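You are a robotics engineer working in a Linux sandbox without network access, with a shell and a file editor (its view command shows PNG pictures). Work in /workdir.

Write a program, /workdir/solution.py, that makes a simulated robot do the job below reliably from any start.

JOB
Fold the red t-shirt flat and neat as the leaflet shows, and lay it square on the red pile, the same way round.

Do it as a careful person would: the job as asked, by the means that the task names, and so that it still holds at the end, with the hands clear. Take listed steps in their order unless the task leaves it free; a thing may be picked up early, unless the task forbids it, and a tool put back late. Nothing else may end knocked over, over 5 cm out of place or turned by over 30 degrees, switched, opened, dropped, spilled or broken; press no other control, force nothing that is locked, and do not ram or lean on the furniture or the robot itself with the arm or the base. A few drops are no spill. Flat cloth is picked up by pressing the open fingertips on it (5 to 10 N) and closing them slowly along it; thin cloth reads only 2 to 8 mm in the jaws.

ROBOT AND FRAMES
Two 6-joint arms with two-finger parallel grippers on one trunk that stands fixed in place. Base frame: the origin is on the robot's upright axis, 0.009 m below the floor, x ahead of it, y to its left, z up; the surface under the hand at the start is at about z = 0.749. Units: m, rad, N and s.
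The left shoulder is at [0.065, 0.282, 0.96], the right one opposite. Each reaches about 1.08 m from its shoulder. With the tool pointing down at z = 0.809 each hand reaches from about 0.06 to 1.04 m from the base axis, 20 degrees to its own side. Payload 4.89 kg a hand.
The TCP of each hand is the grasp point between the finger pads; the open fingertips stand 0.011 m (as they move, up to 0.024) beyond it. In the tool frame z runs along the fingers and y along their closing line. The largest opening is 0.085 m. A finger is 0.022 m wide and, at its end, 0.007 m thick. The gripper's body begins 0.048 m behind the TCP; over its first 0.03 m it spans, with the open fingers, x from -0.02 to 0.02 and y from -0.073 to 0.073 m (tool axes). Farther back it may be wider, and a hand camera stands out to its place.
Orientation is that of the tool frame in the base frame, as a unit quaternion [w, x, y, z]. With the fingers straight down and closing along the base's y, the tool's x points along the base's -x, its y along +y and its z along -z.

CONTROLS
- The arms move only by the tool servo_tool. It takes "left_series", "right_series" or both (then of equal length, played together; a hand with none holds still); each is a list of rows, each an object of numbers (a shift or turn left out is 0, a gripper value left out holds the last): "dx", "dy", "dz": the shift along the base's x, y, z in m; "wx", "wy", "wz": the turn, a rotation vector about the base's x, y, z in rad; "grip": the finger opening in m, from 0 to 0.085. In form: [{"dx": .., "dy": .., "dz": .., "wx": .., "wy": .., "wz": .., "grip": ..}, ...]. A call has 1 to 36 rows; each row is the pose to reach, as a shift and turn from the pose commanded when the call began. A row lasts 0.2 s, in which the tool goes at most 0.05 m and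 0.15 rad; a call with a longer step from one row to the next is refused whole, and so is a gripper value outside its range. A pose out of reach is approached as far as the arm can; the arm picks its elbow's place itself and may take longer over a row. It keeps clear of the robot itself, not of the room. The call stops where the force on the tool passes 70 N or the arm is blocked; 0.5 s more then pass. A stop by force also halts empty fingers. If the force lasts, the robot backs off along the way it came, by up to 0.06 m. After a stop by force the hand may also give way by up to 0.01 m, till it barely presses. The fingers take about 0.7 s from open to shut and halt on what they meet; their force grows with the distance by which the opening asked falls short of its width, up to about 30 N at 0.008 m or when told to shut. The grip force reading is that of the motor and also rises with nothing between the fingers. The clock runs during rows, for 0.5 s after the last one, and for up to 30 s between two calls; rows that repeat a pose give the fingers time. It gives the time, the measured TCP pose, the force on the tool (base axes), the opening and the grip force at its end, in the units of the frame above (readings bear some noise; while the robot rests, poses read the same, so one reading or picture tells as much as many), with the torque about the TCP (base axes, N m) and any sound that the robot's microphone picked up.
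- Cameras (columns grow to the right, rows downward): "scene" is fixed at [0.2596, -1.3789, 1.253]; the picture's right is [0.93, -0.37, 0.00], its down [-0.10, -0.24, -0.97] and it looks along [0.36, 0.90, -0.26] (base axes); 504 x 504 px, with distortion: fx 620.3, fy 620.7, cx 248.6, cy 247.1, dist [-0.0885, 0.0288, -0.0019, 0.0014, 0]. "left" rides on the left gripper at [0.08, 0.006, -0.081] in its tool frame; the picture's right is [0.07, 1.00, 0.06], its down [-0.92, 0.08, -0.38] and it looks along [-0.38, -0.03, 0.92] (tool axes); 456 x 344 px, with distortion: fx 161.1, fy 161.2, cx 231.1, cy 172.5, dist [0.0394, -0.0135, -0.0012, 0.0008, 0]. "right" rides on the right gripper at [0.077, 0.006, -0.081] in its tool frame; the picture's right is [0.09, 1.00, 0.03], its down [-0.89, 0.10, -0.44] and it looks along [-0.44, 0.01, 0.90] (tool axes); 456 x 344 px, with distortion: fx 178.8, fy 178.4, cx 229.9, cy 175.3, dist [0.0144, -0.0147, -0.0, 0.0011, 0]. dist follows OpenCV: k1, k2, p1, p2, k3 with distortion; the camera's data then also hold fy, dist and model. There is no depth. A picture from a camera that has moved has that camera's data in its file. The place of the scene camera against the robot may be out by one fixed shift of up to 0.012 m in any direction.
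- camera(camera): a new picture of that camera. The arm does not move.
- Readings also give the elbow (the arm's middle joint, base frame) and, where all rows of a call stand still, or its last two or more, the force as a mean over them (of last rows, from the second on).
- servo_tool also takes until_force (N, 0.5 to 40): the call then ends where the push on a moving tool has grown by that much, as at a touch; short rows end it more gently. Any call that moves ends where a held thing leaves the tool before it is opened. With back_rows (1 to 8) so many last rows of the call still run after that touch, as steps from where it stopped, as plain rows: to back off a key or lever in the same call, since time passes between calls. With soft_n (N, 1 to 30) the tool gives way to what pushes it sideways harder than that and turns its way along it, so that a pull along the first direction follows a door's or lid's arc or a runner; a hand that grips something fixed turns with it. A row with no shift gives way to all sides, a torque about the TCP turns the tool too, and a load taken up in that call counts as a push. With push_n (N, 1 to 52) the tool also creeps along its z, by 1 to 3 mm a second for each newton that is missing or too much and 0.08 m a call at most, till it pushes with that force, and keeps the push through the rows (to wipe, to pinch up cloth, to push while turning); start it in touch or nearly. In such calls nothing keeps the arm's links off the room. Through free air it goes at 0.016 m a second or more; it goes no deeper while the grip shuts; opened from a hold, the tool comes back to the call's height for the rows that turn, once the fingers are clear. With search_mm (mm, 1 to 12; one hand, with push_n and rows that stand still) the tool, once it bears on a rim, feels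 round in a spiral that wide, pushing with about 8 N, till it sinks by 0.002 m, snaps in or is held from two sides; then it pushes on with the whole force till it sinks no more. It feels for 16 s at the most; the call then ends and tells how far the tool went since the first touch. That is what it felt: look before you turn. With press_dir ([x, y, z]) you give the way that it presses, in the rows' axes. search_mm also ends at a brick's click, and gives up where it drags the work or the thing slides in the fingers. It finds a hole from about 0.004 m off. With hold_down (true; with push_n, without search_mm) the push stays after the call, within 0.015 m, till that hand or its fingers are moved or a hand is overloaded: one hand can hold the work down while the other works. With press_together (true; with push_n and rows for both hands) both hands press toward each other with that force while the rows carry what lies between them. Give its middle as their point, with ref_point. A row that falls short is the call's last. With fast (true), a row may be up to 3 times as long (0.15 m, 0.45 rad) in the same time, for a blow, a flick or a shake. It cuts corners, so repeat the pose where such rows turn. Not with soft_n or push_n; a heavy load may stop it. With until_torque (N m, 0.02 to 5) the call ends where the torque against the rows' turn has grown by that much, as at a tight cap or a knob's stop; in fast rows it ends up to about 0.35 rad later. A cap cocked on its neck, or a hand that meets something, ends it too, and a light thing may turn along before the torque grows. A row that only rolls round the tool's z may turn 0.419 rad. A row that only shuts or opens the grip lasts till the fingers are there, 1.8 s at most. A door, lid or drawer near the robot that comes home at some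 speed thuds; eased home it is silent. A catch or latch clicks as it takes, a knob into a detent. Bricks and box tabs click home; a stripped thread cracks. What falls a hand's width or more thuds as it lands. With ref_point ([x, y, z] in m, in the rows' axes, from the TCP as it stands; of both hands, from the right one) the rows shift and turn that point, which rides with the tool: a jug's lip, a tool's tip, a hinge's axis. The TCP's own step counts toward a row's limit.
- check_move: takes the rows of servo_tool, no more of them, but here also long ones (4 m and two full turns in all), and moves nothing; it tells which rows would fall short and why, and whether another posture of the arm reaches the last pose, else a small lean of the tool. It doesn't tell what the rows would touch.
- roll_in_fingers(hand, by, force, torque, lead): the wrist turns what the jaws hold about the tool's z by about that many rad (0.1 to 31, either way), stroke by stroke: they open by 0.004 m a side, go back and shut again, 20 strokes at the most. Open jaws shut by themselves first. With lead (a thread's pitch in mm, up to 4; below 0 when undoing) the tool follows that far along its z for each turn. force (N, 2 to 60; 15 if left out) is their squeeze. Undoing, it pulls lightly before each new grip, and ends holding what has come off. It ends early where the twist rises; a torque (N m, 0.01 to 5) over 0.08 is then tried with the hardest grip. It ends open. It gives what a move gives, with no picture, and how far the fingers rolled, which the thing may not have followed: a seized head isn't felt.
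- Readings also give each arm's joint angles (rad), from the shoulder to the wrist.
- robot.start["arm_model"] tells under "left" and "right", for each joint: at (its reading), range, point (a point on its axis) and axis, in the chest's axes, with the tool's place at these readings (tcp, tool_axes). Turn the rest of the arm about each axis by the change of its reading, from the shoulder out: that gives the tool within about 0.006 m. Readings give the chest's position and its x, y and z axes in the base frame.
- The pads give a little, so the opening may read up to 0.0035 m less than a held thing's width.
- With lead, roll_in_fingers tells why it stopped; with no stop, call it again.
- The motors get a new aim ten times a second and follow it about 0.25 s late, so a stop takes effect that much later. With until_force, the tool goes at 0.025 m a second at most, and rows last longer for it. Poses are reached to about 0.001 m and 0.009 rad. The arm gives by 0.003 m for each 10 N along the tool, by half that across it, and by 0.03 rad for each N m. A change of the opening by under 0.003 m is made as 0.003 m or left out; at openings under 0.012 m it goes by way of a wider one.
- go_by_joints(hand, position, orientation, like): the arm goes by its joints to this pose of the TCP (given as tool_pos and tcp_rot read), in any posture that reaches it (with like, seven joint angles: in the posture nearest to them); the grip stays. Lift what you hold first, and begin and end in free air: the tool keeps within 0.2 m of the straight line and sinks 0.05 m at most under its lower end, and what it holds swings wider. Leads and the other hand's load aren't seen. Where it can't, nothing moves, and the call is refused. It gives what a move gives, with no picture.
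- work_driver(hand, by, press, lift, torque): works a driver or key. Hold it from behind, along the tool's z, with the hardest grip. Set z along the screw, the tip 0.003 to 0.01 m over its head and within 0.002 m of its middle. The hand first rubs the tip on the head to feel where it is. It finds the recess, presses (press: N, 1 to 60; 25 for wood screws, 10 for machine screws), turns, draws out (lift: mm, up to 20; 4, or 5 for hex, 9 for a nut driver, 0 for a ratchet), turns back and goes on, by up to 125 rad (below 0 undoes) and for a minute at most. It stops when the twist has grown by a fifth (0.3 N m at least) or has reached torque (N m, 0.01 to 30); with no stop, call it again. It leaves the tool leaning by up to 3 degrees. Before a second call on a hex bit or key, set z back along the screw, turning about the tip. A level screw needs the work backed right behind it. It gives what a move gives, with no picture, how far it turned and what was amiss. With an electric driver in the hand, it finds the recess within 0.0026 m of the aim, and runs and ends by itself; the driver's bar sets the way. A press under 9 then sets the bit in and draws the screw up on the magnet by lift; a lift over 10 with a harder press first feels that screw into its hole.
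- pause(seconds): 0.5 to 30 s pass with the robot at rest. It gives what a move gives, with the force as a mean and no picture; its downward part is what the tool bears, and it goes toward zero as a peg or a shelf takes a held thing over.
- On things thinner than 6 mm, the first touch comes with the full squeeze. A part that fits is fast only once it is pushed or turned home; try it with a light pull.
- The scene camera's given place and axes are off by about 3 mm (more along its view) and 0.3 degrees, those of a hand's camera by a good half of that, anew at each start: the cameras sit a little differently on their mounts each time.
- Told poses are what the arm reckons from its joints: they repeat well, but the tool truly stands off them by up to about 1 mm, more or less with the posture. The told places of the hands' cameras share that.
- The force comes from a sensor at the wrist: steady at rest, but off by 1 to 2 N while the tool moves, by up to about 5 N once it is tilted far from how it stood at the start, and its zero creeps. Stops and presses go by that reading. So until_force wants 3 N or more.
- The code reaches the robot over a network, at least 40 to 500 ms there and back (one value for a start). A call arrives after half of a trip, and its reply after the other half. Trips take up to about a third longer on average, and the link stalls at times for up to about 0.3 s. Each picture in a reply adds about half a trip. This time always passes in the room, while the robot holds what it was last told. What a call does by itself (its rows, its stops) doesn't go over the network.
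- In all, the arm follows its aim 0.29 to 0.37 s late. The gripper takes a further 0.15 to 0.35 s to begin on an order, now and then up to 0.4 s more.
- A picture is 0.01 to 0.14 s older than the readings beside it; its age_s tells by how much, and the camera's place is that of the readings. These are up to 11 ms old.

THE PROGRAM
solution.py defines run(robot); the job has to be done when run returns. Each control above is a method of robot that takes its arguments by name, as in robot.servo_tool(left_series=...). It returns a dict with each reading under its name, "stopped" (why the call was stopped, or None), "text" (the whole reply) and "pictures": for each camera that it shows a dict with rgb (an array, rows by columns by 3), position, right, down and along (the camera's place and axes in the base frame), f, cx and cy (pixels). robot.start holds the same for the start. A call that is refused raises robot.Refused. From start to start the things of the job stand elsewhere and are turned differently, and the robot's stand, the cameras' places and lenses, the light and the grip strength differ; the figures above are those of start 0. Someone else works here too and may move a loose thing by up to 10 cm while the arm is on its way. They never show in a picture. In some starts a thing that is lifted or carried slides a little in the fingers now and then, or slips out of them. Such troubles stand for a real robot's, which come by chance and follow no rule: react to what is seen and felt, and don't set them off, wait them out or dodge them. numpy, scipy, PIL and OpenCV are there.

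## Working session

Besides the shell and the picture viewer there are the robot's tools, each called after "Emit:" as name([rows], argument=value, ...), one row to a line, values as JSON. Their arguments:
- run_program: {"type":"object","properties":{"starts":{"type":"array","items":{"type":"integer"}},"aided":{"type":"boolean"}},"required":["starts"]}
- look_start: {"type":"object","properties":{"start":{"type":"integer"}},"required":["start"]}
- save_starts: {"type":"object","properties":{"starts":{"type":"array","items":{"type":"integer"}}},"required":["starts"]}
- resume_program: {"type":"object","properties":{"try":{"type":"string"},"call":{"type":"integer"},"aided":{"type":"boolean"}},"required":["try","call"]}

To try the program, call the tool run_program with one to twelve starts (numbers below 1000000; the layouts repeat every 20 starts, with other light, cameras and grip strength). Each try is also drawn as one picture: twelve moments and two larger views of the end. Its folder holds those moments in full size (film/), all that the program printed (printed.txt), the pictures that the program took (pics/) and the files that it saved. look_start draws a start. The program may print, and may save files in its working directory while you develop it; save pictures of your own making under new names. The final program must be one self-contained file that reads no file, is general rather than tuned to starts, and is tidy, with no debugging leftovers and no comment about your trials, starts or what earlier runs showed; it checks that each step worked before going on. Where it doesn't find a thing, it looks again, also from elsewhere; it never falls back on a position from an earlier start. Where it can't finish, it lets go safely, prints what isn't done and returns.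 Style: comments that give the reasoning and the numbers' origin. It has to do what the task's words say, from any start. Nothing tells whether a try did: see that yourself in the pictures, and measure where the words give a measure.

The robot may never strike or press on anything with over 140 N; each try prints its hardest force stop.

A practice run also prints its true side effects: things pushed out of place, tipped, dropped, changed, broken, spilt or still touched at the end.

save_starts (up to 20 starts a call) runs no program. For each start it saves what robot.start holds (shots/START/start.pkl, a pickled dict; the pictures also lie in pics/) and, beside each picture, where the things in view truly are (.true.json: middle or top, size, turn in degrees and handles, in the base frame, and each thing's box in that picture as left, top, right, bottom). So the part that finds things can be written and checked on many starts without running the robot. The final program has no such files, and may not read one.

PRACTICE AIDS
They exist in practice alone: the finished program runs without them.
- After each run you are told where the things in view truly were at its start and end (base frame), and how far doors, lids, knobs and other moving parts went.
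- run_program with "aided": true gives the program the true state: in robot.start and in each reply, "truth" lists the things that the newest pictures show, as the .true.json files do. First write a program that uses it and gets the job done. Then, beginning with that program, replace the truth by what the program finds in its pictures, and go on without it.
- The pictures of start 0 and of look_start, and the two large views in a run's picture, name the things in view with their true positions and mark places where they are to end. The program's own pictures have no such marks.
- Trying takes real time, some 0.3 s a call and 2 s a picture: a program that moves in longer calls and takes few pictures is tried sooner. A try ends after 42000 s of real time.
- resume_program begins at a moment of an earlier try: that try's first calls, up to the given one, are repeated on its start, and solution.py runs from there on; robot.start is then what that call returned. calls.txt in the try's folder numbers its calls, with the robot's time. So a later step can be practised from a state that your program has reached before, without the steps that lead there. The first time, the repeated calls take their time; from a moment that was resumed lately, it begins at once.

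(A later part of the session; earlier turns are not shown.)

```bash
cd /workdir && sed -n 1,300p src/g_job.py
```

```text
# ---------------------------------------------------------------- handling cloth

HELD_WIDTH = 0.001             # empty jaws read 0; the task gives 2 mm at least for cloth
WHOLE_CREASE = 0.005           # all eight layers read 6 to 7.5 mm in the jaws, four under 4 mm
HOVER = 0.13                   # clears the heap and shows the camera the cloth below
BRISK = 0.08                   # m a row, for lifting
DOWN = [0, 0, -1]


class Fingers:
    """Pressing, pinching and letting go."""

    def __init__(self, hands, scout):
        self.hands, self.scout, self.room = hands, scout, hands.room

    def holding(self):
        return [hand for hand in HANDS if HELD_WIDTH < self.hands.width(hand) < 0.028]

    def touching_height(self, pose, opening, thickness):
        """A pose's height when the higher finger meets the cloth or the lower one the table."""
        tool_x, tool_y, tool_z = np.abs(rotation_of(pose)[2])
        return (self.room.z + max(thickness - tool_y * opening / 2, tool_y * (opening / 2 + 0.007))
                + 0.011 * tool_x - tip_rise(opening) * tool_z)

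    def press(self, sight, plan, opening, thickness, force):
        """Set the open fingertips on the cloth, after a last look that it has not been moved."""
        hands = self.hands
        poses = {hand: track[0].copy() for hand, track in plan.items()}
        _, above = self.scout.planner.plan([[raised(pose, HOVER)] for pose in poses.values()],
                                           pressed=(), orders=[tuple(plan)], held=True)
        hands.go({hand: track[0] for hand, track in above.items()}, opening, plan)
        if sight and not all(self.scout.still_there(sight, hand, plan[hand][0][:2]) for hand in poses):
            raise Setback('the shirt is no longer where it was seen')
        unloaded = {hand: hands.force(hand)[2] for hand in poses}
        for pose in poses.values():
            pose[2] = self.touching_height(pose, opening, thickness) - 0.001
        hands.follow({hand: [raised(pose, 0.025), pose] for hand, pose in poses.items()}, [ROW_SHIFT, 0.013])
        for rows in (3, 3, 5, 8, 12, 20):
            if all(hands.force(hand)[2] - unloaded[hand] > 2.5 for hand in poses):
                return
            hands.play({hand: np.array([hands.pose[hand]] * rows) for hand in poses}, push_n=force, press_dir=DOWN)
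        raise Setback('the fingertips met nothing')

    def pinch(self, sight, plan, layers, opening=PINCH_OPENING):
        """Take the cloth's edge at the start of each hand's track.

        One finger presses on the cloth and stays there while the other, just clear of the
        table, sweeps the edge up against it. So the rest of the shirt does not move. With no
        sight of an edge, both fingers close on the spot between them.
        """
        hands = self.hands
        sweeps = dict.fromkeys(plan, np.zeros(6))
        for hand, track in plan.items() if sight else ():
            closing = rotation_of(track[0])[:, 1]
            inward = np.sign(np.diff(sight.depth(track[0][:2] + np.outer((-0.02, 0.02), closing[:2]))))
            sweeps[hand] = np.r_[inward * closing * opening / 2, 0, 0, 0]
        self.press(sight, plan, opening, layers * LAYER, PRESS_N)
        # The fingers lag the arm by about a row.
        shut, moved = np.array([[0, 0, 1, 2, 3, 4, 5, 5], [0, 0, 0, 1, 2, 3, 4, 5]]) / 5
        hands.play({hand: hands.pose[hand] + np.outer(moved, sweeps[hand]) for hand in plan},
                   opening * (1 - shut), push_n=PRESS_N, press_dir=DOWN)
        self.check_hold(plan)

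    def slide(self, sight, plan, thickness, force):
        """Press on something with the fingers wide apart and take it along the tracks."""
        hands = self.hands
        self.press(sight, plan, WIDE_OPEN, thickness, force)
        level = {}
        for hand, track in plan.items():
            heights = np.array([self.touching_height(pose, WIDE_OPEN, thickness) for pose in track])
            level[hand] = np.c_[track[:, :2], hands.pose[hand][2] + heights - heights[0], track[:, 3:]][1:]
        hands.follow(level, 0.02, push_n=force, press_dir=DOWN)
        hands.follow({hand: hands.arms[hand].drawn_in([raised(hands.pose[hand], 0.08)]) for hand in plan})

    def check_hold(self, plan):
        if set(self.holding()) != set(plan):
            raise Setback('a hand has no cloth in it')

    def let_go(self, holders):
        """Open and draw the fingers back along themselves, then up."""
        hands = self.hands
        tracks = {hand: hands.arms[hand].drawn_in([hands.pose[hand], *withdrawn(hands.pose[hand])]) for hand in holders}
        hands.follow(tracks, [ROW_SHIFT, 0.023, ROW_SHIFT], np.clip(max(map(hands.width, holders)), 0.03, WIDE_OPEN))


# ---------------------------------------------------------------- the job

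FOLDED_HEIGHT = 0.025
WIDEST_HOLD = 0.56             # from a cuff to the far corner of the hem, less the bites
SLIDE_COST = 6.0               # what it is worth not to have to shift the shirt or the pile
# Cloth slides on the table with a third of its load, so a third of the shirt could hang over
# the rim before it slips off. This much is a fifth.
OVERHANG = 0.1
LONGEST_PUSH = 0.22            # flat cloth buckles when 0.27 m of it are pushed ahead of the fingers
ASKEW = (0, 0.4, -0.4)         # how far a corner may be pinched off its best line, in rad


class Job:
    def __init__(self, robot):
        self.room = Room()
        self.hands = Hands(robot, self.room)
        self.planner = Planner(self.hands.arms, self.room)
        self.scout = Scout(self.hands, self.planner)
        self.fingers = Fingers(self.hands, self.scout)
        self.frame = None          # where the shirt was last laid
        self.laid_by = None        # 'tips' or 'hem'
        self.hem_lays = 0          # since the last shake
        self.fetches = 0           # slides since the shirt was last lifted
        self.pile_home = None      # where the pile belongs, once it has been drawn nearer
        self.chance = np.random.default_rng(0)

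    # Searching

    def plan(self, tracks, **options):
        cost, plan = self.planner.plan(tracks, **options)
        if cost > IMPOSSIBLE:
            raise Setback('the arms cannot reach for the next step')
        return plan

    def headings(self, degrees):
        return self.room.table.angle + np.radians(np.arange(0, 360, degrees))

    def fits(self, rims):
        """Whether cloth with these rims (..., point, 2) stays on the table and off the other things."""
        return (self.room.clear(rims).min(-1) > 0.015) & (self.room.table.outside(rims).max(-1) < OVERHANG)

    def places(self, outline, angles):
        """Frames in which a shirt of this outline has room, and the cost of a narrow fit in each."""
        middle = outline.mean(0)
        spots = self.room.spots(0.08)
        spots = spots[np.linalg.norm(spots, axis=1) < 1.05]
        frames = []
        for angle in angles:
            turn = Frame((0, 0), angle)
            roomy = self.fits(spots[:, None] + turn.world(outline[::12] - middle))
            frames += [Frame(spot - turn.world(middle), angle) for spot in spots[roomy]]
        free = np.array([self.room.free(frame.world(outline[::12])).min() for frame in frames])
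        return np.array(frames), np.interp(free, (-OVERHANG, 0.015, 0.05), (12, 0.7, 0))

    def rough_costs(self, frames, tracks_in, **options):
        """The rough cost of a step in each frame. Most are ruled out by the arms' length alone."""
        tracks = np.array([tracks_in(frame, self.room.z) for frame in frames])
        costs = np.full(len(frames), 10 * IMPOSSIBLE)
        near = np.flatnonzero(self.planner.at_arms_length(tracks)) if len(frames) else []
        for first in range(0, len(near), 60):
            costs[near[first:first + 60]] = self.planner.rough_cost(tracks[near[first:first + 60]], **options)
        return costs

    def best_plan(self, options, tracks_of, tries=25, **settings):
        """Of options given as (rough cost, further cost, option), the cheapest that can be planned:
        its whole cost, the plan and the option."""
        best = (IMPOSSIBLE, None, None)
        for count, (rough, further, option) in enumerate(sorted(options, key=lambda o: o[0] + o[1])):
            if rough + further >= best[0] or count > tries * (1 if best[1] else 20):
                break
            cost, plan = self.planner.plan(tracks_of(option), **settings)
            if cost + further < best[0]:
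                best = (cost + further, plan, option)
        return best

    # Sliding

    def slide_plan(self, outline, frames):
        """How to press on a shirt so that it follows these frames without buckling, or None."""
        z, rim = self.room.z, outline[::8]
        passed = np.array([frame.world(rim) for frame in frames])
        if self.room.clear(passed[1:]).min() < -0.01 or self.room.table.outside(passed[1:]).max() > OVERHANG + 0.02:
            return None
        settings = dict(pressed=range(len(frames)))
        closings = np.radians([90, 45, 135, 0])
        if np.linalg.norm(rim - rim.mean(0), axis=1).max() < 0.18:
            return self.best_plan([(0, 0, closing) for closing in closings],
                                  lambda closing: [slide_track(frames, z, rim.mean(0), closing)], **settings)[1]
        spots = rim.mean(0) + lattice(*[np.arange(-0.28, 0.29, 0.04)] * 2).reshape(-1, 2)
        spots = spots[[cv2.pointPolygonTest(rim.astype(np.float32), tuple(spot), True) > 0.05 for spot in spots]]
        if len(spots) < 2:
            return None
        tracks = np.array([[slide_track(frames, z, spot, closing) for closing in closings] for spot in spots])
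        left, right = (self.planner.alone(hand, tracks, **settings) for hand in HANDS)
        # For each spot and bit of the rim: how far that is pushed ahead of it, or borne along beside it.
        way = angle_of((frames[2].local(passed[3]) - frames[2].local(passed[1])).T)
        ahead, aside = (((rim - spots[:, None]) * heading(angle).T).sum(-1) for angle in (way, way + np.pi / 2))
        burdens = np.maximum(ahead, 0.7 * np.abs(aside))
        options = []
        for k, j in itertools.permutations(range(len(spots)), 2):
            burden = np.minimum(burdens[k], burdens[j]).max()
            if burden < LONGEST_PUSH and np.linalg.norm(spots[k] - spots[j]) > 0.15:
                options.append((left[k].min() + right[j].min(), 40 * burden + 5 * (spots[j] - spots[k]) @ frames[2].axes[:, 1],
                                [tracks[k, left[k].argmin()], tracks[j, right[j].argmin()]]))
        return self.best_plan(options, lambda pair: pair, tries=4, **settings)[1]

    def bring_within_reach(self, sight, frame, outline, step):
        """Slide the shirt toward a place where a step can be done. Its new frame, or None."""
        z, pivot = self.room.z, outline.mean(0)
        goals = []
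        for turn in np.radians(sorted(range(-175, 176, 14), key=abs)):
            if len(goals) > 2 and abs(turn) > min(goal[0] for goal in goals):
                break
            places, costs = self.places(outline, [frame.angle + turn])
            costs += [abs(turn) + 8 * np.linalg.norm(place.world(pivot) - frame.world(pivot)) for place in places]
            found = self.best_plan(zip(self.rough_costs(places, step), costs, places), lambda place: step(place, z), tries=5)
            if found[1]:
                goals.append(found)
        goals.sort(key=lambda goal: goal[0])
        for some in (goals[:3], goals[3:]):
            for share, (_, _, goal) in itertools.product((1, 0.6, 0.35, 0.2), some):
                frames = on_the_way(frame, goal, np.linspace(0, share, 5), pivot)
                plan = self.slide_plan(outline, frames)
                if plan:
                    log('slide', share, frame.centre, np.degrees(frame.angle).round(), goal.centre, np.degrees(goal.angle).round())
                    self.fingers.slide(sight, plan, LAYER * min(2 * SHIRT_AREA / sight.area, 8), 5)
                    self.scout.shirt_at = frames[-1].world(pivot)
                    return frames[-1]
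        return None

    # Spreading

    def fetch(self, sight, step):
        """Slide a shirt that is not yet in order, if a few slides have not been spent on that already.

        `step` gets the frame that takes points of the table to where their cloth would then be.
        """
        self.fetches += 1
        moved = self.fetches < 5 and self.bring_within_reach(sight, Frame((0, 0), 0), sight.rim, step)
        if moved and self.frame:
            self.frame = Frame(moved.world(self.frame.centre), self.frame.angle + moved.angle)
        return bool(moved)

    def tips(self, sight):
        """Pairs of places to take a crumpled shirt by, best first: sharp corners far apart.

        A corner beside the print is part of the chest, not of a cuff or the hem. What hung
        lowest in the last shake is a true end of the shirt, and taking it brings a new shape.
        """
        found = []
        for k, angle, inward in sight.corners(widest=np.radians(148)):
            on_chest = (np.linalg.norm(sight.pizza - sight.rim[k], axis=1) < 0.045).sum() > 20
            found.append((sight.rim[k] + 1.2 * BITE * inward, inward, 0.05 * angle + 0.1 * on_chest))
        pairs = [[np.array(part) for part in zip(*pair)] for pair in itertools.combinations(found, 2)]

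        def dislike(pair):
            spots, _, flaws = pair
            hung = self.frame.local(spots)[:, 0].max() + self.chance.uniform(0, 0.06) if self.laid_by == 'tips' else 0
            return flaws.sum() - np.linalg.norm(spots[0] - spots[1]) - hung

        return [pair[:2] for pair in sorted(pairs, key=dislike)]

    def lift(self, sight, plan, layers, frame, by):
        """Pinch the shirt and carry it to where it hangs free, ready to be laid out in a frame."""
        self.fingers.pinch(sight, plan, layers)
        self.frame, self.laid_by, self.fetches, self.scout.shirt_at = frame, by, 0, frame.centre
        self.hands.follow({hand: track[1:5] for hand, track in plan.items()}, [0.02, BRISK, BRISK, BRISK])
        self.fingers.check_hold(plan)

    def shake_out(self, sight):
        """Take two tips, pull the cloth taut between them and lay it down again."""
        hands, z = self.hands, self.room.z
        frames, further = self.places(OUTLINE * [-1, 1], self.headings(15))
        rough = self.rough_costs(frames, lambda frame, z: lay_tracks(frame, z, WIDEST_HOLD), pressed=())
        frames, further, rough = (part[rough < IMPOSSIBLE] for part in (frames, further, rough))
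        # What trails some 0.3 m behind the hands is to be taken next.
        further += np.minimum(20, self.rough_costs(frames, lambda frame, z: take_tracks(
            frame, z, [(0.08, 0.17), (0.08, -0.17)], [(-1, 0)] * 2)))
        # It should also hang over the table, in case it slips, and have room to turn out wide.
        further += [20 * np.maximum(0.08 - self.room.free(frame.world([(-0.1, 0.3), (-0.1, -0.3), (TOP + 0.06, 0)])), 0).sum()
                    + 2 * abs(frame.axes[1] @ unit(frame.centre)) for frame in frames]
        for rank, (spots, inward) in enumerate(self.tips(sight)[:6]):
            take = take_tracks(UNMOVED, z, spots, inward)
            if self.planner.plan(take, turns=ASKEW)[0] > IMPOSSIBLE:
                if rank == 0 and self.fetch(sight, lambda moved, z: take_tracks(moved, z, spots, inward)):
                    return
                continue
            span = max(np.linalg.norm(spots[0] - spots[1]) - 0.02, 0.33)
            options = [(cost, more + 0.5 * abs(wrap(frame.angle + order * np.pi / 2 - angle_of(spots[0] - spots[1]))),
                        (frame, order)) for cost, more, frame in zip(rough, further, frames) for order in (1, -1)]
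            _, plan, option = self.best_plan(options, lambda option: np.concatenate([
                joined(take[::option[1]], lay_tracks(option[0], z, span, FROM_SIDES), 2)[:, :5],
                lay_tracks(option[0], z, WIDEST_HOLD, FROM_SIDES)], 1), turns=ASKEW)
            if plan:
                break
        else:
            return self.hang_from_one_hand(sight)
        self.hem_lays = 0
        self.lift(sight, plan, 3, option[0], 'tips')
        hands.follow({hand: track[5:6] for hand, track in plan.items()}, 0.005, until_force=4)
        # The cloth takes about 130 N a metre, so 24 mm less leaves 1 N of pull.
        span = np.linalg.norm((hands.pose['left'] - hands.pose['right'])[:2]) - 0.024
        tracks = np.array(lay_tracks(self.frame, z, span))
        tracks[..., 3] = [track[5:, 3] for track in plan.values()]
        hands.follow(self.plan(tracks, pressed=(), orders=[tuple(plan)], held=True))
        self.fingers.let_go(plan)

    def hang_from_one_hand(self, sight):
        """For a shirt that two hands cannot take."""
        options = [(0, angle, take_tracks(UNMOVED, self.room.z, [sight.rim[k] + 1.2 * BITE * inward], [inward]))
                   for k, angle, inward in sight.corners(widest=np.radians(170))]
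        plan = self.best_plan(options, lambda tracks: tracks, turns=ASKEW)[1]
        if not plan:
```

```bash
cd /workdir && sed -n 301,600p src/g_job.py; cat src/dev.py
```

```text
            raise GiveUp('the shirt is out of reach')
        self.fingers.pinch(sight, plan, 3)
        self.trail(*plan)

    def trail(self, hand):
        """Lay a shirt that hangs from one hand down at length, where both its ends can be taken."""
        z = self.room.z
        frames, further = self.places(resample(Frame((0, 0), 0, (0.64, 0.24)).corners()), self.headings(30))
        further += np.minimum(20, self.rough_costs(frames, lambda frame, z: take_tracks(
            frame, z, [(TOP, 0), (-TOP, 0)], [(-1, 0), (1, 0)])))
        _, plan, frame = self.best_plan([(0, cost, frame) for cost, frame in zip(further, frames)],
                                        lambda frame: lay_tracks(frame, z, 0)[:1], tries=100, pressed=(), orders=[(hand,)])
        if not plan:
            raise GiveUp('there is no place within reach to lay the shirt down')
        self.laid_by, self.hem_lays, self.fetches, self.scout.shirt_at = None, 0, 0, frame.centre
        self.hands.go({hand: plan[hand][0]}, None, plan)
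        self.hands.follow({hand: plan[hand][1:]})
        self.fingers.let_go(plan)

    def folding_places(self, angles):
        """Options for laying the shirt by its hem, with what the steps that follow would cost there."""
        z = self.room.z
        frames, narrow = self.places(OUTLINE, angles)
        rough = self.rough_costs(frames, lay_tracks, pressed=())
        frames, narrow, rough = (part[rough < IMPOSSIBLE] for part in (frames, narrow, rough))
        # With the collar pointing the pile's way, the arms would cross in turning the shirt over.
        narrow += [SLIDE_COST * (frame.axes[0] @ self.room.pile.axes[0] > 0.15) for frame in frames]
        steps = [lambda frame, z: side_tracks(frame, z, 1), lambda frame, z: side_tracks(frame, z, -1),
                 hem_tracks, lift_tracks]
        # A step that is out of reach costs a slide, which suits the shirt less while it lies open.
        most = SLIDE_COST * np.array([4, 4, 1, 1])
        costs = np.minimum(np.transpose([self.rough_costs(frames, step) for step in steps]), most)
        # The rough costs ignore the other arm, so the promising places are planned in full.
        least = np.inf
        for k in np.argsort(rough + narrow + costs.sum(1)):
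            if rough[k] + narrow[k] + costs[k].sum() < least + 1.5:
                costs[k] = np.minimum([self.planner.plan(step(frames[k], z))[0] for step in steps], most)
                least = min(least, rough[k] + narrow[k] + costs[k].sum())
        return list(zip(rough, narrow + costs.sum(1), frames))

    def lay_by_hem(self, sight, hem):
        """Take the hem's corners, let the shirt hang and lay it face down."""
        z = self.room.z
        lying = Frame(hem.mean(0), angle_of(hem[1] - hem[0]) + np.pi / 2)
        up, left = lying.axes
        spots = np.array([within_edges(sight, corner + BITE * (up - side * left), side * left, -up)
                          for corner, side in zip(hem, (1, -1))])
        way = -1 if sight.shows_front(lying) else 1

        def tracks(frame, inward, moved=UNMOVED):
            return joined(take_tracks(moved, z, spots, inward @ lying.axes)[::way],
                          lay_tracks(frame, z, closing=inward * [way, 1]), 2)

        handy = [angle for angle in self.headings(15) if way * up @ heading(angle) > -0.3]
        # A corner that is taken from its side can be reached further off, but lies less smooth afterwards.
        options = [(rough, further + extra + 1 - way * up @ frame.axes[0], (frame, inward))
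                   for rough, further, frame in self.folding_places(handy)
                   for extra, inward in ((0, FROM_HEM), (2, FROM_SIDES))]
        _, plan, option = self.best_plan(options, lambda option: tracks(*option))
        if plan:
            self.hem_lays += 1
            self.lift(sight, plan, 2, option[0], 'hem')
            self.hands.follow({hand: track[5:] for hand, track in plan.items()})
            return self.fingers.let_go(plan)
        frame = self.best_plan(self.folding_places(self.headings(15)), lambda frame: lay_tracks(frame, z), pressed=())[2]
        if not frame:
            raise GiveUp('too little of the table is within reach to spread the shirt')
        if not self.fetch(sight, lambda moved, z: tracks(frame, FROM_SIDES, moved)[:, :5]):
            self.shake_out(sight)

    # Folding

    def slide_for(self, sight, state, *steps):
        """Slide the shirt, folded as far as `state` says, toward where one of these steps can be done."""
        for step in steps:
            frame = self.bring_within_reach(sight, self.frame, folded_outline(*state), step)
            if frame:
                self.frame = frame
                return
        raise GiveUp('the shirt cannot be brought within reach for the next step')

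    def fold(self, sight, plan, layers):
        self.fingers.pinch(sight, plan, layers)
        try:
            self.hands.follow({hand: track[1:] for hand, track in plan.items()}, 0.035)
            self.fingers.check_hold(plan)
        except Setback:
            # Taking back what is still held leaves the shirt as it lay.
            self.hands.follow({hand: track[1::-1] for hand, track in plan.items()}, 0.035)
            raise
        self.fingers.let_go(plan)

    def fold_side(self, sight, done):
        sides = [side for side in (1, -1) if side not in done]
        plan = self.best_plan([(0, 0, side) for side in sides], lambda side: side_tracks(
            self.frame, self.room.z, side, sight, 7, bool(done)), turns=ASKEW)[1]
        if plan:
            self.fold(sight, plan, 2)
        else:
            self.slide_for(sight, (done, False), *(functools.partial(side_tracks, side=side) for side in sides))

    def fold_hem(self, sight):
        cost, plan = self.planner.plan(hem_tracks(self.frame, self.room.z, sight, 7))
        if cost < IMPOSSIBLE and self.room.table.outside(self.frame.world((TOP, 0))) < 0.03:
            self.fold(sight, plan, 4)
        else:
            self.slide_for(sight, ((1, -1), False), hem_tracks)

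    # Laying it on the pile

    def transfer_tracks(self, frame, z, sight=None):
        lifts = lift_tracks(frame, z, sight)
        span = np.linalg.norm((lifts[0][-1] - lifts[1][-1])[:2])
        return joined(lifts, pile_tracks(self.room.pile, z + self.room.pile_height, span))

    def put_on_pile(self, sight):
        """True once the shirt is on the pile; False if it had to be slid first."""
        hands, room = self.hands, self.room
        self.scout.measure_pile()
        drawing, stand = self.pile_stand()
        with room.pile_at(stand):
            if (self.planner.plan(self.transfer_tracks(self.frame, room.z, sight))[0] > IMPOSSIBLE
                    or stand.outside(sight.rim).min() < 0.005):
                self.slide_for(sight, ((1, -1), True), self.transfer_tracks)
                return False
        if drawing:
            self.pile_home = self.pile_home or room.pile
            self.fingers.slide(None, drawing, room.pile_height, 10)
            room.pile = stand
            self.scout.measure_pile()
        plan = self.plan(self.transfer_tracks(self.frame, room.z, sight))
        self.fingers.pinch(sight, plan, 4, CREASE_OPENING)
        if min(map(hands.width, plan)) < WHOLE_CREASE:
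            raise Setback('a hand has missed some layers of the crease')
        hands.follow({hand: track[1:3] for hand, track in plan.items()})
        self.fingers.check_hold(plan)
        hands.follow({hand: track[3:] for hand, track in plan.items()}, [ROW_SHIFT] * 4 + [0.035] * 3 + [0.02])
        self.fingers.let_go(plan)
        return True

    def pile_stand(self):
        """Where both hands reach over the pile, and the plan that draws it there or None if it can stay."""
        room, pile = self.room, self.room.pile
        top = room.z + room.pile_height
        staying = self.planner.plan(pile_tracks(pile, top), pressed=())[0]
        if staying < SLIDE_COST:
            return None, pile
        goals = [Frame(pile.centre + shift, pile.angle, pile.size)
                 for shift in lattice(*[np.arange(-0.44, 0.45, 0.02)] * 2).reshape(-1, 2)]
        goals = [goal for goal in goals if room.table.outside(goal.corners()).max() < -0.02
                 and room.leaflet.outside(resample(goal.corners())[::10]).min() > 0.03]
        costs = self.rough_costs(goals, lambda goal, z: pile_tracks(goal, top), pressed=())
        effort = np.array([2 + 20 * np.linalg.norm(goal.centre - pile.centre) for goal in goals])
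        options = [(0, self.planner.plan(pile_tracks(goals[k], top), pressed=())[0] + effort[k], goals[k])
                   for k in np.argsort(costs + effort)[:60]]
        cost, plan, goal = self.best_plan(options, lambda goal: [slide_track(on_the_way(pile, goal, (0, 0.5, 1)), top)],
                                          pressed=range(3), turns=(0, 0.7, -0.7))
        if min(cost, staying) >= IMPOSSIBLE:
            raise GiveUp('the pile is out of reach for two hands')
        return (plan, goal) if cost < staying else (None, pile)

    def push_pile_back(self):
        """Push the pile home by its lowest shirt, square to one side at a time."""
        hands, room = self.hands, self.room
        for _ in range(8):
            pile = room.pile
            missing = pile.local(self.pile_home.centre)
            pushes = (self.push_plan(axis, missing[axis].clip(-0.15, 0.15))
                      for axis in np.argsort(-np.abs(missing)) if abs(missing[axis]) > 0.016)
            plan, goal = next(filter(None, pushes), (None, None))
            if not plan:
                break
            hands.go({hand: track[0] for hand, track in plan.items()}, WIDE_OPEN, plan)
            hands.follow({hand: track[1:] for hand, track in plan.items()}, [0.03, 0.012])
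            hands.follow({hand: hands.arms[hand].drawn_in(withdrawn(hands.pose[hand])) for hand in plan})
            room.pile = goal
            self.scout.measure_pile()
        if np.linalg.norm(room.pile.centre - self.pile_home.centre) > 0.04:
            raise GiveUp('the pile could not be pushed back to its place')

    def push_plan(self, axis, by):
        """The plan that pushes the pile along one of its axes, and where it then stands; or None."""
        room, pile = self.room, self.room.pile
        way = np.sign(by) * pile.axes[axis]
        goal = Frame(pile.centre + abs(by) * way, pile.angle, pile.size)
        # The slanting fingers keep the gripper off the shirt on top.
        side = pile.centre - self.pile_home.size[axis] / 2 * way
        track = [pose_at(side + along * way, room.z + height, left_of(way), LET_GO_LEAN * way)
                 for along, height in ((-0.05, HOVER), (-0.05, 0.003), (abs(by), 0.003))]
        with room.pile_at(goal):
            cost, plan = self.planner.plan([track], pressed=(1, 2))
        return (plan, goal) if cost < IMPOSSIBLE else None

    def lies_neatly(self):
        """Whether the shirt on the pile shows its print in the middle and upright, and nothing juts out."""
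        bare = self.room.pile
        try:
            pile, pizza = self.scout.sight_pile()
        except Setback:
            return False
        shift = np.abs(bare.local(pizza.mean(0)) - bare.local(self.scout.pile_print.mean(0))).max()
        jut = bare.outside(pile.corners()).max()
        print(f'On the pile: the print is {shift * 1000:.0f} mm off, a corner juts out by {jut * 1000:.0f} mm.')
        return shift < 0.03 and jut < 0.04 and abs(wrap(pile.angle - bare.angle)) < np.radians(12)

    def take_off_pile(self):
        room = self.room
        plan = self.plan([[pose_at(room.pile.centre, room.z + room.pile_height + up, room.pile.axes[1]) for up in (0, 0.3)]],
                         turns=(0, 0.8, -0.8))
        self.fingers.pinch(None, plan, room.pile_height / LAYER, CREASE_OPENING)
        room.pile_height -= FOLDED_HEIGHT
        self.hands.follow({hand: track[1:] for hand, track in plan.items()})
        self.trail(*plan)

    # The whole job

    def recognise(self, sight):
        """Which sides are folded in and whether the hem is up, or None if the shirt is not in order.

        A well laid shirt fits within 22 mm, and a twisted one not within 50.
        """
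        best = (0.035, None, self.frame)
        for state in (((), False), ((1,), False), ((-1,), False), ((1, -1), False), ((1, -1), True)):
            outline = folded_outline(*state)
            if self.laid_by == 'hem' and abs(sight.area / cv2.contourArea(outline.astype(np.float32)) - 1) < 0.25:
                frame, misfit = sight.fit(outline, self.frame, self.room.table)
                log('fit', state, round(misfit, 3), frame.centre, round(np.degrees(frame.angle), 1))
                if misfit < best[0]:
                    best = (misfit, state, frame)
        misfit, state, self.frame = best
        return None if state and not state[0] and misfit > 0.026 and self.hem_lays < 2 else state

    def step(self):
        """Look at the shirt and do what it needs next. True once it is on the pile."""
        sight = self.scout.sight_shirt()
        state = self.recognise(sight)
        if not state or not state[1] and sight.shows_front(Frame(self.frame.world((-TOP, 0)), self.frame.angle)):
            # What two lays by the hem have not straightened is twisted, and a third would not help.
            hem = sight.hem() if self.hem_lays < 2 + bool(state) else None
            if hem is None:
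                self.shake_out(sight)
            else:
                self.lay_by_hem(sight, hem)
        elif len(state[0]) < 2:
            self.fold_side(sight, state[0])
        elif not state[1]:
            self.fold_hem(sight)
        elif self.put_on_pile(sight):
            self.room.pile_height += FOLDED_HEIGHT
            if self.lies_neatly():
                return True
            self.take_off_pile()
        return False

    def put_down(self):
        """Lay whatever is still held on the free part of the table and let go of it."""
        hands, room = self.hands, self.room
        high = [hand for hand in self.fingers.holding()
                if hands.pose[hand][2] > room.z + 0.06 or room.free(hands.pose[hand]) < 0]
        keeper = max(high, key=hands.width, default=None)
        self.fingers.let_go([hand for hand in HANDS if hand != keeper])
        if keeper:
            self.trail(keeper)

    def do(self):
        self.scout.survey()
        upset = False
        for _ in range(40):
            try:
                if upset:
                    self.put_down()
                upset = False
                if self.step():
                    return
            except Setback as setback:
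                print('Trying again:', setback)
                upset = True
        raise GiveUp('the shirt did not come out folded')

# ---------------- development only
import os, time, pickle, builtins
_LOG = open('log.txt', 'w')
def log(*a):
    with np.printoptions(precision=3, suppress=True, linewidth=200):
        builtins.print(*a, file=_LOG, flush=True)
try: START = int(os.getcwd().split('start')[-1].split('_')[0])
except ValueError: START = 0
class Spy:
    def __init__(s, robot):
        s.r = robot; s.start = robot.start; s.Refused = robot.Refused; s.n = 0; s.t0 = time.time(); s.truth = None; s.all = []; s.t = 0
    def camera(s, camera):
        r = s.r.camera(camera=camera); s.n += 1
        s.all = r.get('truth', [])
        for t in s.all:
            if t['name'] == 'red t-shirt' and t != s.truth:
                new = s.truth is None or t['own_corners'] != s.truth['own_corners']
                s.truth = t
                if new: log(f'#{s.n}   truth', t['own_corners'], t['neck'], t['top_z'], t['lies_open'])
        return r
    def servo_tool(s, **k):
        import sys
        f = sys._getframe(1); names = []
        while f and len(names) < 2:
            if f.f_code.co_name not in ('play', 'follow'): names.append(f.f_code.co_name)
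            f = f.f_back
        r = s.r.servo_tool(**k); s.n += 1
        if names[0] != 'go' or r['stopped']:
            log(f"#{s.n} [{time.time()-s.t0:.0f} t={r['time']} +{r['time']-s.t:.1f}] {names[0]}", *[f"{h[0]}:{np.round(r[h+'_tool_pos'],3).tolist()} F{r[h+'_ft_force']} w{r[h+'_width']} g{r[h+'_finger_force']}".replace(', ', ' ') for h in HANDS if h+'_series' in k], (r['stopped'] or '')[11:75])
        s.t = r['time']
        return r
    def __getattr__(s, name):
        s.n += 1
        return getattr(s.r, name)
_pic = Hands.picture
def _picture(self, hand):
    p = _pic(self, hand)
    os.makedirs('pk', exist_ok=True); pickle.dump(p, open(f'pk/{self.robot.n:03d}_{hand}.pkl', 'wb'))
    return p
Hands.picture = _picture
def mvs(job, centre, z, name, hand='right'):
    h = job.hands; pics = []
    for d in ((0, 0), (0.1, 0.02), (0.02, 0.11), (-0.11, 0.03), (-0.02, -0.11)):
        pics.append(h.look(centre - [0.03, 0], z - job.room.z + 0.26, centre + d, [hand]))
    pickle.dump((pics, centre, z, h.robot.all), open(name + '.mvs', 'wb'))
```

```bash
cd /workdir && cat t_p2.py ed.py env.py off.py mockall.sh lg.sh prof.py; ./build.sh dev.py x2.py
```

```text
exec(open('/workdir/off.py').read())
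def job_room(i):
    job=Job(R0); R=L('rooms.pkl')[i]; r=job.room; r.z=R['z']; r.table=Frame(*R['table'],TABLE_SIZE); r.leaflet=Frame(*R['leaflet'],LEAFLET_SIZE); r.pile=Frame(*R['pile'],(.226,.206)); r.pile_height=.06; return job
if __name__=='__main__':
  for i in map(int,sys.argv[1:]):
    job=job_room(i); r=job.room
    try: plan,goal=job.pile_stand()
    except GiveUp as e: print(i,e); continue
    if not plan: print(i,'stays'); continue
    job.pile_home=r.pile; r.pile=Frame(goal.centre,goal.angle,(.24,.23)); r.pile_height=.085; out=[]
    print(i,job.pile_home.centre,round(np.degrees(goal.angle)),'->',goal.centre,end=' ')
    for _ in range(8):
        m=r.pile.local(job.pile_home.centre); p=next(filter(None,(job.push_plan(a,m[a].clip(-.15,.15)) for a in np.argsort(-np.abs(m)) if abs(m[a])>.016)),None)
        if not p: break
        r.pile=p[1]; out.append((*p[0],np.degrees(np.linalg.norm(list(p[0].values())[0][-1,4:])).round()))
    print(out,'left over',m)
def sub(f,a,b,n=1):
    f='/workdir/src/'+f+'.py'; s=open(f).read(); assert a in s,(f,a); assert n==0 or s.count(a)==n,(f,a,s.count(a)); open(f,'w').write(s.replace(a,b))
def between(f,a,b,new):
    f='/workdir/src/'+f+'.py'; s=open(f).read(); i=s.index(a); j=s.index(b,i+1) if b else len(s); open(f,'w').write(s[:i]+new+s[j:])
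import sys; sys.path.insert(0,"/workdir")
import pickle,sys,glob,tools,json
exec(''.join(open(f'/workdir/src/{n}.py').read() for n in ('a_head','b_vision','c_arms','d_shirt','e_scout','f_moves')))
np.set_printoptions(precision=3,suppress=True,linewidth=200)
S0=pickle.load(open('/workdir/shots/2/start.pkl','rb')); arms={h:Arm(h,S0) for h in HANDS}; ROOMS=pickle.load(open('/workdir/rooms.pkl','rb'))
L=lambda f:pickle.load(open(f,'rb'))
log=print
def room_of(i):
    R=ROOMS[i]; r=Room(); r.z=R['z']; r.table=Frame(*R['table'],TABLE_SIZE); r.leaflet=Frame(*R['leaflet'],LEAFLET_SIZE); r.pile=Frame(*R['pile'],(.23,.21)); r.pile_height=.06; return r
def why(pl,tracks,order,pressed=(0,)):
    for h,t in zip(order,tracks):
        for half in (0,np.pi):
            P,B,C=pl.choices(h,t,pressed,half); b,o,s=arms[h].shape(P[:,0])
            print(h,half>0,'cost',C.min(-1).round(1),'over',o.round(2),'spare',s.round(2),'room',pl.room.gap(b).round(2))
"""offline Job on saved pictures"""
import os,sys,pickle,glob
sys.path.insert(0,'/workdir'); import tools
exec(''.join(open(f'/workdir/src/{n}.py').read() for n in ('a_head','b_vision','c_arms','d_shirt','e_scout','f_moves','g_job')))
np.set_printoptions(precision=3,suppress=True,linewidth=200); log=print
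L=lambda f:pickle.load(open(f,'rb'))
class R0: start=L('/workdir/shots/2/start.pkl'); Refused=KeyError
def job_of(run,st):
    job=Job(R0); d=f'/workdir/runs/{run}_start{st}'; r=job.room
    R=L(d+'/room.pkl') if os.path.exists(d+'/room.pkl') else L('/workdir/rooms.pkl')[int(st)]
    r.z=R['z']; r.table=Frame(*R['table'],TABLE_SIZE); r.leaflet=Frame(*R['leaflet'],LEAFLET_SIZE); r.pile=Frame(*R['pile'],(.23,.21)); r.pile_height=R.get('pile_height',.06); job.dir=d
    return job
def sight_of(job,k):
    S=L(f'{job.dir}/pk/{k:03d}.sight'); job.scout.shirt_at=S[1].mean(0); job.truth=S[3]; job.pics=[]
    for n in range(k,0,-2):
        f=glob.glob(f'{job.dir}/pk/{n:03d}_*.pkl')
        if not f or len(job.pics)>=3 and not len(job.scout.shirt_in(job.pics)[1]): break
        job.pics.append(L(f[0]))
    return job.scout.shirt_in(job.pics)[0]
def all_sights(pattern):
    for f in sorted(glob.glob(pattern)):
        run,st=f.split('/')[1].split('_start'); job=job_of(run,st); k=int(os.path.basename(f)[:3]); yield f'{run}/{st}:{k}',job,sight_of(job,k)
export OMP_NUM_THREADS=1 OPENBLAS_NUM_THREADS=1; cd /workdir
echo "$@" | xargs -n1 -P2 sh -c 'timeout 500 python3 mock.py $0 > mk/$0.out 2>&1'
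for i in "$@"; do tail -3 mk/$i.out | cut -c1-200; echo '   ' $(grep '>>' mk/m_start$i/log.txt | cut -d' ' -f2 | cut -c1-9) $(grep -m1 'fit ((), F' mk/m_start$i/log.txt|cut -c16-); grep -h 'Trying\|Not done' mk/m_start$i/log.txt | sort | uniq -c | head -3|cut -c1-150; done
#!/bin/bash
# compact log: lg.sh run start
grep -v '^still\| press \| feel \|truth' runs/$1_start$2/log.txt | sed -E 's/ F\[[^]]*\]//g; s/ g[0-9.]+//g; s/ t=[0-9.]+//' | cut -c1-${3:-170}
"""prof.py glob: half widths of recognised states in the fitted frame"""
exec(open('/workdir/off.py').read())
import re
for d in sorted(glob.glob(sys.argv[1])):
    k=None; fits={}
    for l in open(d+'/log.txt'):
        if l.startswith('sight'): k=int(l.split()[1])
        m=re.match(r'fit (.*\)) ([\d.]+) \[ ?(\S+) +(\S+) *\] (\S+)',l)
        if m and float(m[2])<fits.get(k,(0,.07))[1]: fits[k]=(m[1],float(m[2]),Frame((float(m[3]),float(m[4])),np.radians(float(m[5]))))
    for k,(st,mis,fr) in fits.items():
        z,rim,pr,t=L(f'{d}/pk/{k:03d}.sight')[:4]; q=fr.local(rim); mm=lambda v:str(np.rint(np.array(v)*1000).astype(int).tolist()).replace(' ','')
        al=[a for a in(-.21,-.1,.02,.11,.18) if (np.abs(q[:,0]-a)<.004).any()]
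        print(d[5:].replace('_start','/'),k,st.replace(' ','').replace('False','F'),mis,'L',mm([q[np.abs(q[:,0]-a)<.004,1].max() for a in al]),'R',mm([-q[np.abs(q[:,0]-a)<.004,1].min() for a in al]),'len',mm([q[:,0].min(),q[:,0].max()]),*(['own',mm(fr.local(np.array(t['own_corners']+[t['neck']]))),'top',mm(t['top_z']-z)] if t else []))
```

```bash
cd /workdir && cat mock.py; cat roomview.py; cat stands.py
```

```text
"""kinematic stand-in for the robot: python3 mock.py ROOM [START]"""
import sys,os,pickle,time
i=int(sys.argv[1]); st=sys.argv[2] if len(sys.argv)>2 else str(i)
R=pickle.load(open('/workdir/rooms.pkl','rb'))[i]; S0=pickle.load(open('/workdir/shots/2/start.pkl','rb'))
d=f'/workdir/mk/m_start{st}'; os.system(f'rm -rf {d}'); os.makedirs(d); os.chdir(d)
exec(compile(open('/workdir/solution.py').read(),'/workdir/solution.py','exec'))
SEEN=set()
def pf(p,R,y):
    q=pose_from(p,R); q[3]=y+wrap(q[3]-y); return q
def warn(*a):
    f=sys._getframe(2); n=[]
    while f: n.append(f.f_code.co_name); f=f.f_back
    k=(a[0],*[x for x in n if x not in('servo_tool','play','follow','g')][:3])
    if k not in SEEN: SEEN.add(k); builtins.print(*a,*k[1:])
class Mock:
    class Refused(Exception): pass
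    def __init__(s):
        s.start=S0; s.p={h:np.array(S0[h+'_tool_pos']) for h in HANDS}; s.R={h:Rotation.from_quat(np.roll(S0[h+'_tcp_rot'],-1)).as_matrix() for h in HANDS}
        s.w={h:.085 for h in HANDS}; s.f={h:0 for h in HANDS}; s.t=0; s.awake=0; s.hold={}; s.arms={h:Arm(h,S0) for h in HANDS}; s.yaw={h:0 for h in HANDS}
        g=lattice(np.arange(-.3,.3,.003),np.arange(-.3,.3,.003)).reshape(-1,2); poly=OUTLINE[::4].astype('f4')
        s.M=g[[cv2.pointPolygonTest(poly,tuple(q),False)>0 for q in g]]
        v=TOP-s.M[:,0]; s.pr=(v>.103)&(np.abs(s.M[:,1])<(0.2-v)*.44)|(np.abs(v-.235)<.014)&(np.abs(s.M[:,1])<.063); s.up=np.ones(len(s.M),bool); s.lay=np.zeros(len(s.M))
        s.X=Frame(R['heap'][0],R['heap'][1]-np.pi/2).world(s.M*[.3,.42]); s.heap=True; s.up[:]=False
        s.table=Frame(*R['table'],TABLE_SIZE); s.pile=Frame(*R['pile'],(.228,.205)); s.z=R['z']
    def tip(s,h): return s.p[h]+.024*s.R[h][:,2]
    def floor(s,h):
        t=s.tip(h); Rm=np.abs(s.R[h][2]); b=s.z+.06*(s.pile.outside(t)<-.02); on=np.linalg.norm(s.X-t[:2],axis=1).min()<.02
        return b+max(.006*on-Rm[1]*s.w[h]/2,Rm[1]*(s.w[h]/2+.007))+.011*Rm[0]-tip_rise(s.w[h])
    def reply(s,stopped=None):
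        r={'time':round(s.t,1),'stopped':stopped,'text':''}
        for h in HANDS: r.update({h+'_tool_pos':s.p[h].round(4).tolist(),h+'_tcp_rot':np.roll(Rotation.from_matrix(s.R[h]).as_quat(),1).tolist(),h+'_ft_force':[0,0,s.f[h]],h+'_torque':[0,0,0],h+'_width':.0065 if h in s.hold else round(s.w[h],4),h+'_finger_force':20})
        return r
    def servo_tool(s,left_series=None,right_series=None,fast=False,until_force=None,push_n=None,**k):
        ser={h:x for h,x in (('left',left_series),('right',right_series)) if x}; p0=dict(s.p); R0=dict(s.R); n=len(next(iter(ser.values()))); assert n<=36
        t0={h:s.tip(h) for h in ser}; stop=None; T=s.t
        for j in range(n):
            s.t+=.2
            for h,rows in ser.items():
                r=rows[j]; p=p0[h]+[r.get(c,0) for c in('dx','dy','dz')]; Rm=Rotation.from_rotvec([r.get(c,0) for c in('wx','wy','wz')]).as_matrix()@R0[h]
                m=3 if fast else 1
                if np.linalg.norm(p-s.p[h])>.05*m+.01*bool(push_n) or Rotation.from_matrix(Rm@s.R[h].T).magnitude()>.15*m: raise s.Refused(f'row {j} too long {np.linalg.norm(p-s.p[h])} {Rotation.from_matrix(Rm@s.R[h].T).magnitude()}')
                s.p[h],s.R[h]=p,Rm; s.w[h]=r.get('grip',s.w[h]); assert 0<=s.w[h]<=.085
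                if s.tip(h)[2]<s.z+.02 and -.02<s.pile.outside(s.tip(h))<.015:
                    l=s.pile.local(s.tip(h)); ax=np.abs(l).argmax(); mv=-np.sign(l[ax])*s.pile.axes[ax]*(.015-s.pile.outside(s.tip(h))); s.pile.centre+=mv; s.X+=mv
                pen=s.floor(h)-s.tip(h)[2]; s.f[h]=0
                if push_n and s.w[h]>.06 and np.linalg.norm((s.tip(h)-t0[h])[:2])>.005: pen=0
                if push_n or pen>0:
                    s.f[h]=7; s.p[h]=p+[0,0,pen]
                    if until_force: stop='as much as was asked'
                    elif pen>.004 and not push_n: warn('  !! pressed',h,round(pen,3))
            P={h:pf(s.p[h],s.R[h],s.yaw[h]) for h in HANDS}; s.yaw={h:P[h][3] for h in HANDS}; sh={h:s.arms[h].shape(P[h]) for h in HANDS}
            for h in ser:
                if sh[h][1]>.008 or sh[h][2]<-.04: warn('  !! reach',h,j,P[h].round(2),sh[h][1].round(3),sh[h][2].round(3))
            if gap_between(sh['left'][0],sh['right'][0])<-.01: warn('  !! arms',j,gap_between(sh['left'][0],sh['right'][0]).round(3))
            for h in ser:
                dist=np.linalg.norm(s.X-s.tip(h)[:2],axis=1)
                if s.w[h]<.002 and h not in s.hold and s.f[h] and dist.min()<.01: s.hold[h]=None; s.top=0; s.trail=[]
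                if h in s.hold and push_n: s.hold[h]=(s.tip(h)[:2],P[h][3])
            if s.hold:
                mid=np.mean([s.tip(h) for h in s.hold],0); s.top=max(s.top,mid[2]-s.z); s.trail.append(mid)
                if until_force and len(s.hold)==2 and np.linalg.norm(s.tip('left')-s.tip('right'))>.46: stop='as much as was asked'
                if all(s.w[h]>.01 for h in s.hold): s.release()
            if stop: break
        s.t+=.7
        if push_n and all(s.w[h]>.06 for h in ser):
            a=np.mean([t0[h] for h in ser],0)[:2]; b=np.mean([s.tip(h) for h in ser],0)[:2]; h=list(ser)[0]
            if s.pile.outside(a)<0: s.pile.centre+=b-a
            else: s.X=Frame(b,wrap(s.yaw[h]-pf(p0[h],R0[h],0)[3])).world(s.X-a)
        if s.hold or push_n or (not until_force and min(min(s.tip(h)[2],t0[h][2]) for h in ser)<s.z+.04): s.awake+=s.t-T
        return s.reply(stop)
    def release(s):
        A=np.array([v[0] for v in s.hold.values()]); B=np.array([s.tip(h)[:2] for h in s.hold]); tr=np.array(s.trail); a,b=A.mean(0),B.mean(0)
        if s.top>.3:
            back=unit(tr[np.flatnonzero(tr[:,2]>s.z+.2)[-1],:2]-b)
            if s.pile.outside(b)<0:
                u=unit(s.X.mean(0)-a); s.X=Frame(b,angle_of(back)).world(Frame(a,angle_of(u)).local(s.X)*[1,-1]); s.up=~s.up; s.lay=-s.lay
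            elif s.heap:
                l=unit(s.tip('left')[:2]-s.tip('right')[:2]); v=TOP-.16-s.M[:,0]; s.X=b+np.abs(v)[:,None]*back+s.M[:,1:]*l*.95
                s.up=(v<0)^(left_of(back)@l<0); s.lay=s.up*1.; s.heap=False
            else:
                l0=unit(A[0]-A[1]); u=left_of(l0); u*=np.sign((s.X.mean(0)-a)@u); l1=unit(B[0]-B[1]); k=np.linalg.norm(s.X-A[0],axis=1).argmin()
                s.up[:]=s.up[k]^((left_of(u)@l0)*(left_of(back)@l1)<0); s.lay[:]=0
                s.X=b+(s.M[:,:1]+TOP-.025)*back+s.M[:,1:]*np.sign(s.M[k,1])*l1
        elif s.top<.035: s.X=s.X+b-a
        else:
            u=unit(b-a); e=(s.X-(a+b)/2)@u; m=e<0; s.X[m]-=2*e[m,None]*u; s.up[m]=~s.up[m]; s.lay[m]=2*s.lay.max()+1-s.lay[m]
        s.hold={}
    def camera(s,camera):
        s.t+=.3
        h=camera if camera in HANDS else 'left'; p=dict(S0['pictures'][h]); R0=Rotation.from_quat(np.roll(S0[h+'_tcp_rot'],-1)).as_matrix(); D=s.R[h]@R0.T
        p['position']=s.p[h]+D@(np.array(p['position'])-S0[h+'_tool_pos']); p['dist']=[0]*5; p['fy']=p['f']
        for k in('right','down','along'): p[k]=D@p[k]
        u,v=np.meshgrid(np.arange(456),np.arange(344)); ray=((u-p['cx'])/p['f'])[...,None]*p['right']+((v-p['cy'])/p['f'])[...,None]*p['down']+p['along']
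        hit=lambda z:(p['position']+ray*((z-p['position'][2])/np.minimum(ray[...,2:],-1e-3)))[...,:2]
        im=np.full((344,456,3),130,'u1'); q=hit(s.z+.055); im[s.pile.outside(q)<0]=(170,50,50); l=s.pile.local(q); vv=.114-l[...,0]; im[(vv>.103)&(np.abs(l[...,1])<(.2-vv)*.44)]=(230,200,80)
        tex=np.zeros((600,600),'u1'); o=np.argsort(s.lay,kind='stable'); c=np.rint((s.X[o]+[0,1.2])/.004).astype(int); tex[c[:,1],c[:,0]]=1+((s.pr&s.up)*(1+(TOP-s.M[:,0]>.21)))[o]
        q=((hit(s.z+(.07 if s.pile.outside(s.X.mean(0))<0 else .004))+[0,1.2])/.004).astype('f4'); t=cv2.remap(cv2.medianBlur(tex,3),q,None,cv2.INTER_NEAREST); im[t==1]=(170,50,50); im[t==2]=(230,200,80); im[t==3]=(230,225,225)
        p['rgb']=im; return dict(s.reply(),pictures={camera:p})
def survey(self):
    r=self.room; r.z=R['z']; r.table=Frame(*R['table'],TABLE_SIZE); r.leaflet=Frame(*R['leaflet'],LEAFLET_SIZE); r.pile=Frame(*R['pile'],(.23,.21)); r.pile_height=.06; self.shirt_at=np.array(R['heap'][0]); self.measure_pile()
Scout.survey=survey
REC=[]
_play=Hands.play
def play(self,rows,grip=None,**o):
    r=_play(self,rows,grip,**o); REC.append((sys._getframe(1).f_code.co_name+'/'+sys._getframe(2).f_code.co_name,{h:(np.array([self.pose[h]]) if 'until_force' in o else v) for h,v in rows.items()},self.width('right'))); return r
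Hands.play=play
m=Mock(); t0=time.time(); print=log
run(m); builtins.print('room',i,'sim',round(m.t),'awake',round(m.awake),'cpu',round(time.time()-t0),'on pile',m.pile.local(m.X).min(0).round(3),m.pile.local(m.X).max(0).round(3))
pickle.dump(REC,open('rec.pkl','wb'))
exec(open('/workdir/env.py').read())
def view(i,extra=None):
    r=room_of(i); pl=Planner(arms,r); im=np.full((420,560,3),255,'u1'); px=lambda q:np.stack([270-np.array(q)[...,1]*250,370-np.array(q)[...,0]*250],-1).round().astype('i4')
    g=lattice(np.arange(.1,1.3,.02),np.arange(-1.1,1.1,.02)).reshape(-1,2)
    for h,c,o in (('left',(255,120,120),0),('right',(120,120,255),2)):
        tr=np.array([[pose_at(p,r.z+.005,p-arms[h].base[:2])] for p in g]); ok=np.min([pl.choices(h,tr,(0,),t)[2].min(-1)[:,0] for t in (0,np.pi)],0)<100
        for q in px(g[ok]): cv2.circle(im,tuple(q+o),1,c,-1)
    for F,c in ((r.table,(0,0,0)),(r.leaflet,(0,150,0)),(r.pile,(200,0,0))): cv2.polylines(im,[px(F.corners())],True,c,2)
    for a in arms.values(): cv2.circle(im,tuple(px(a.base[:2])),8,(0,0,0),-1)
    cv2.circle(im,tuple(px(ROOMS[i]['heap'][0])),25,(200,0,0),2); cv2.putText(im,str(i),(5,20),0,.7,(0,0,0))
    if extra: extra(im,px)
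    return im
if __name__=='__main__': tools.save('v/a.png',tools.grid([view(int(i)) for i in sys.argv[1:]],3))
import json,glob,sys,numpy as np
for s in sys.argv[1:]:
    T={}
    for f in glob.glob(f'/workdir/shots/{s}/pics/*.true.json'):
        d=json.load(open(f)); d=d if isinstance(d,list) else d.get('things',d)
        for t in d:
            if 'shirt' in t['name']: T[t['name']]=t
    print(s,*[f"{k[:6]} {v['centre'][:2]} {v.get('yaw','')}" for k,v in sorted(T.items())])
```

```bash
cd /workdir && python3 roomview.py 7 19 28 38 207 223 227 18 247 && time python3 t_p2.py 7 38 207
```

```text
7 [ 0.529 -0.576] -23 -> [ 0.509 -0.476] [('right', np.float64(43.0))] left over [ 0.057 -0.   ]
38 [ 0.786 -0.54 ] -6 -> [ 0.766 -0.3  ] [('right', np.float64(43.0)), ('right', np.float64(43.0))] left over [0.045 0.   ]
207 [ 0.594 -0.5  ] -23 -> [ 0.554 -0.44 ] [('left', np.float64(43.0))] left over [ 0.06 -0.  ]
real	0m37.812s
user	0m36.967s
sys	0m0.415s
```

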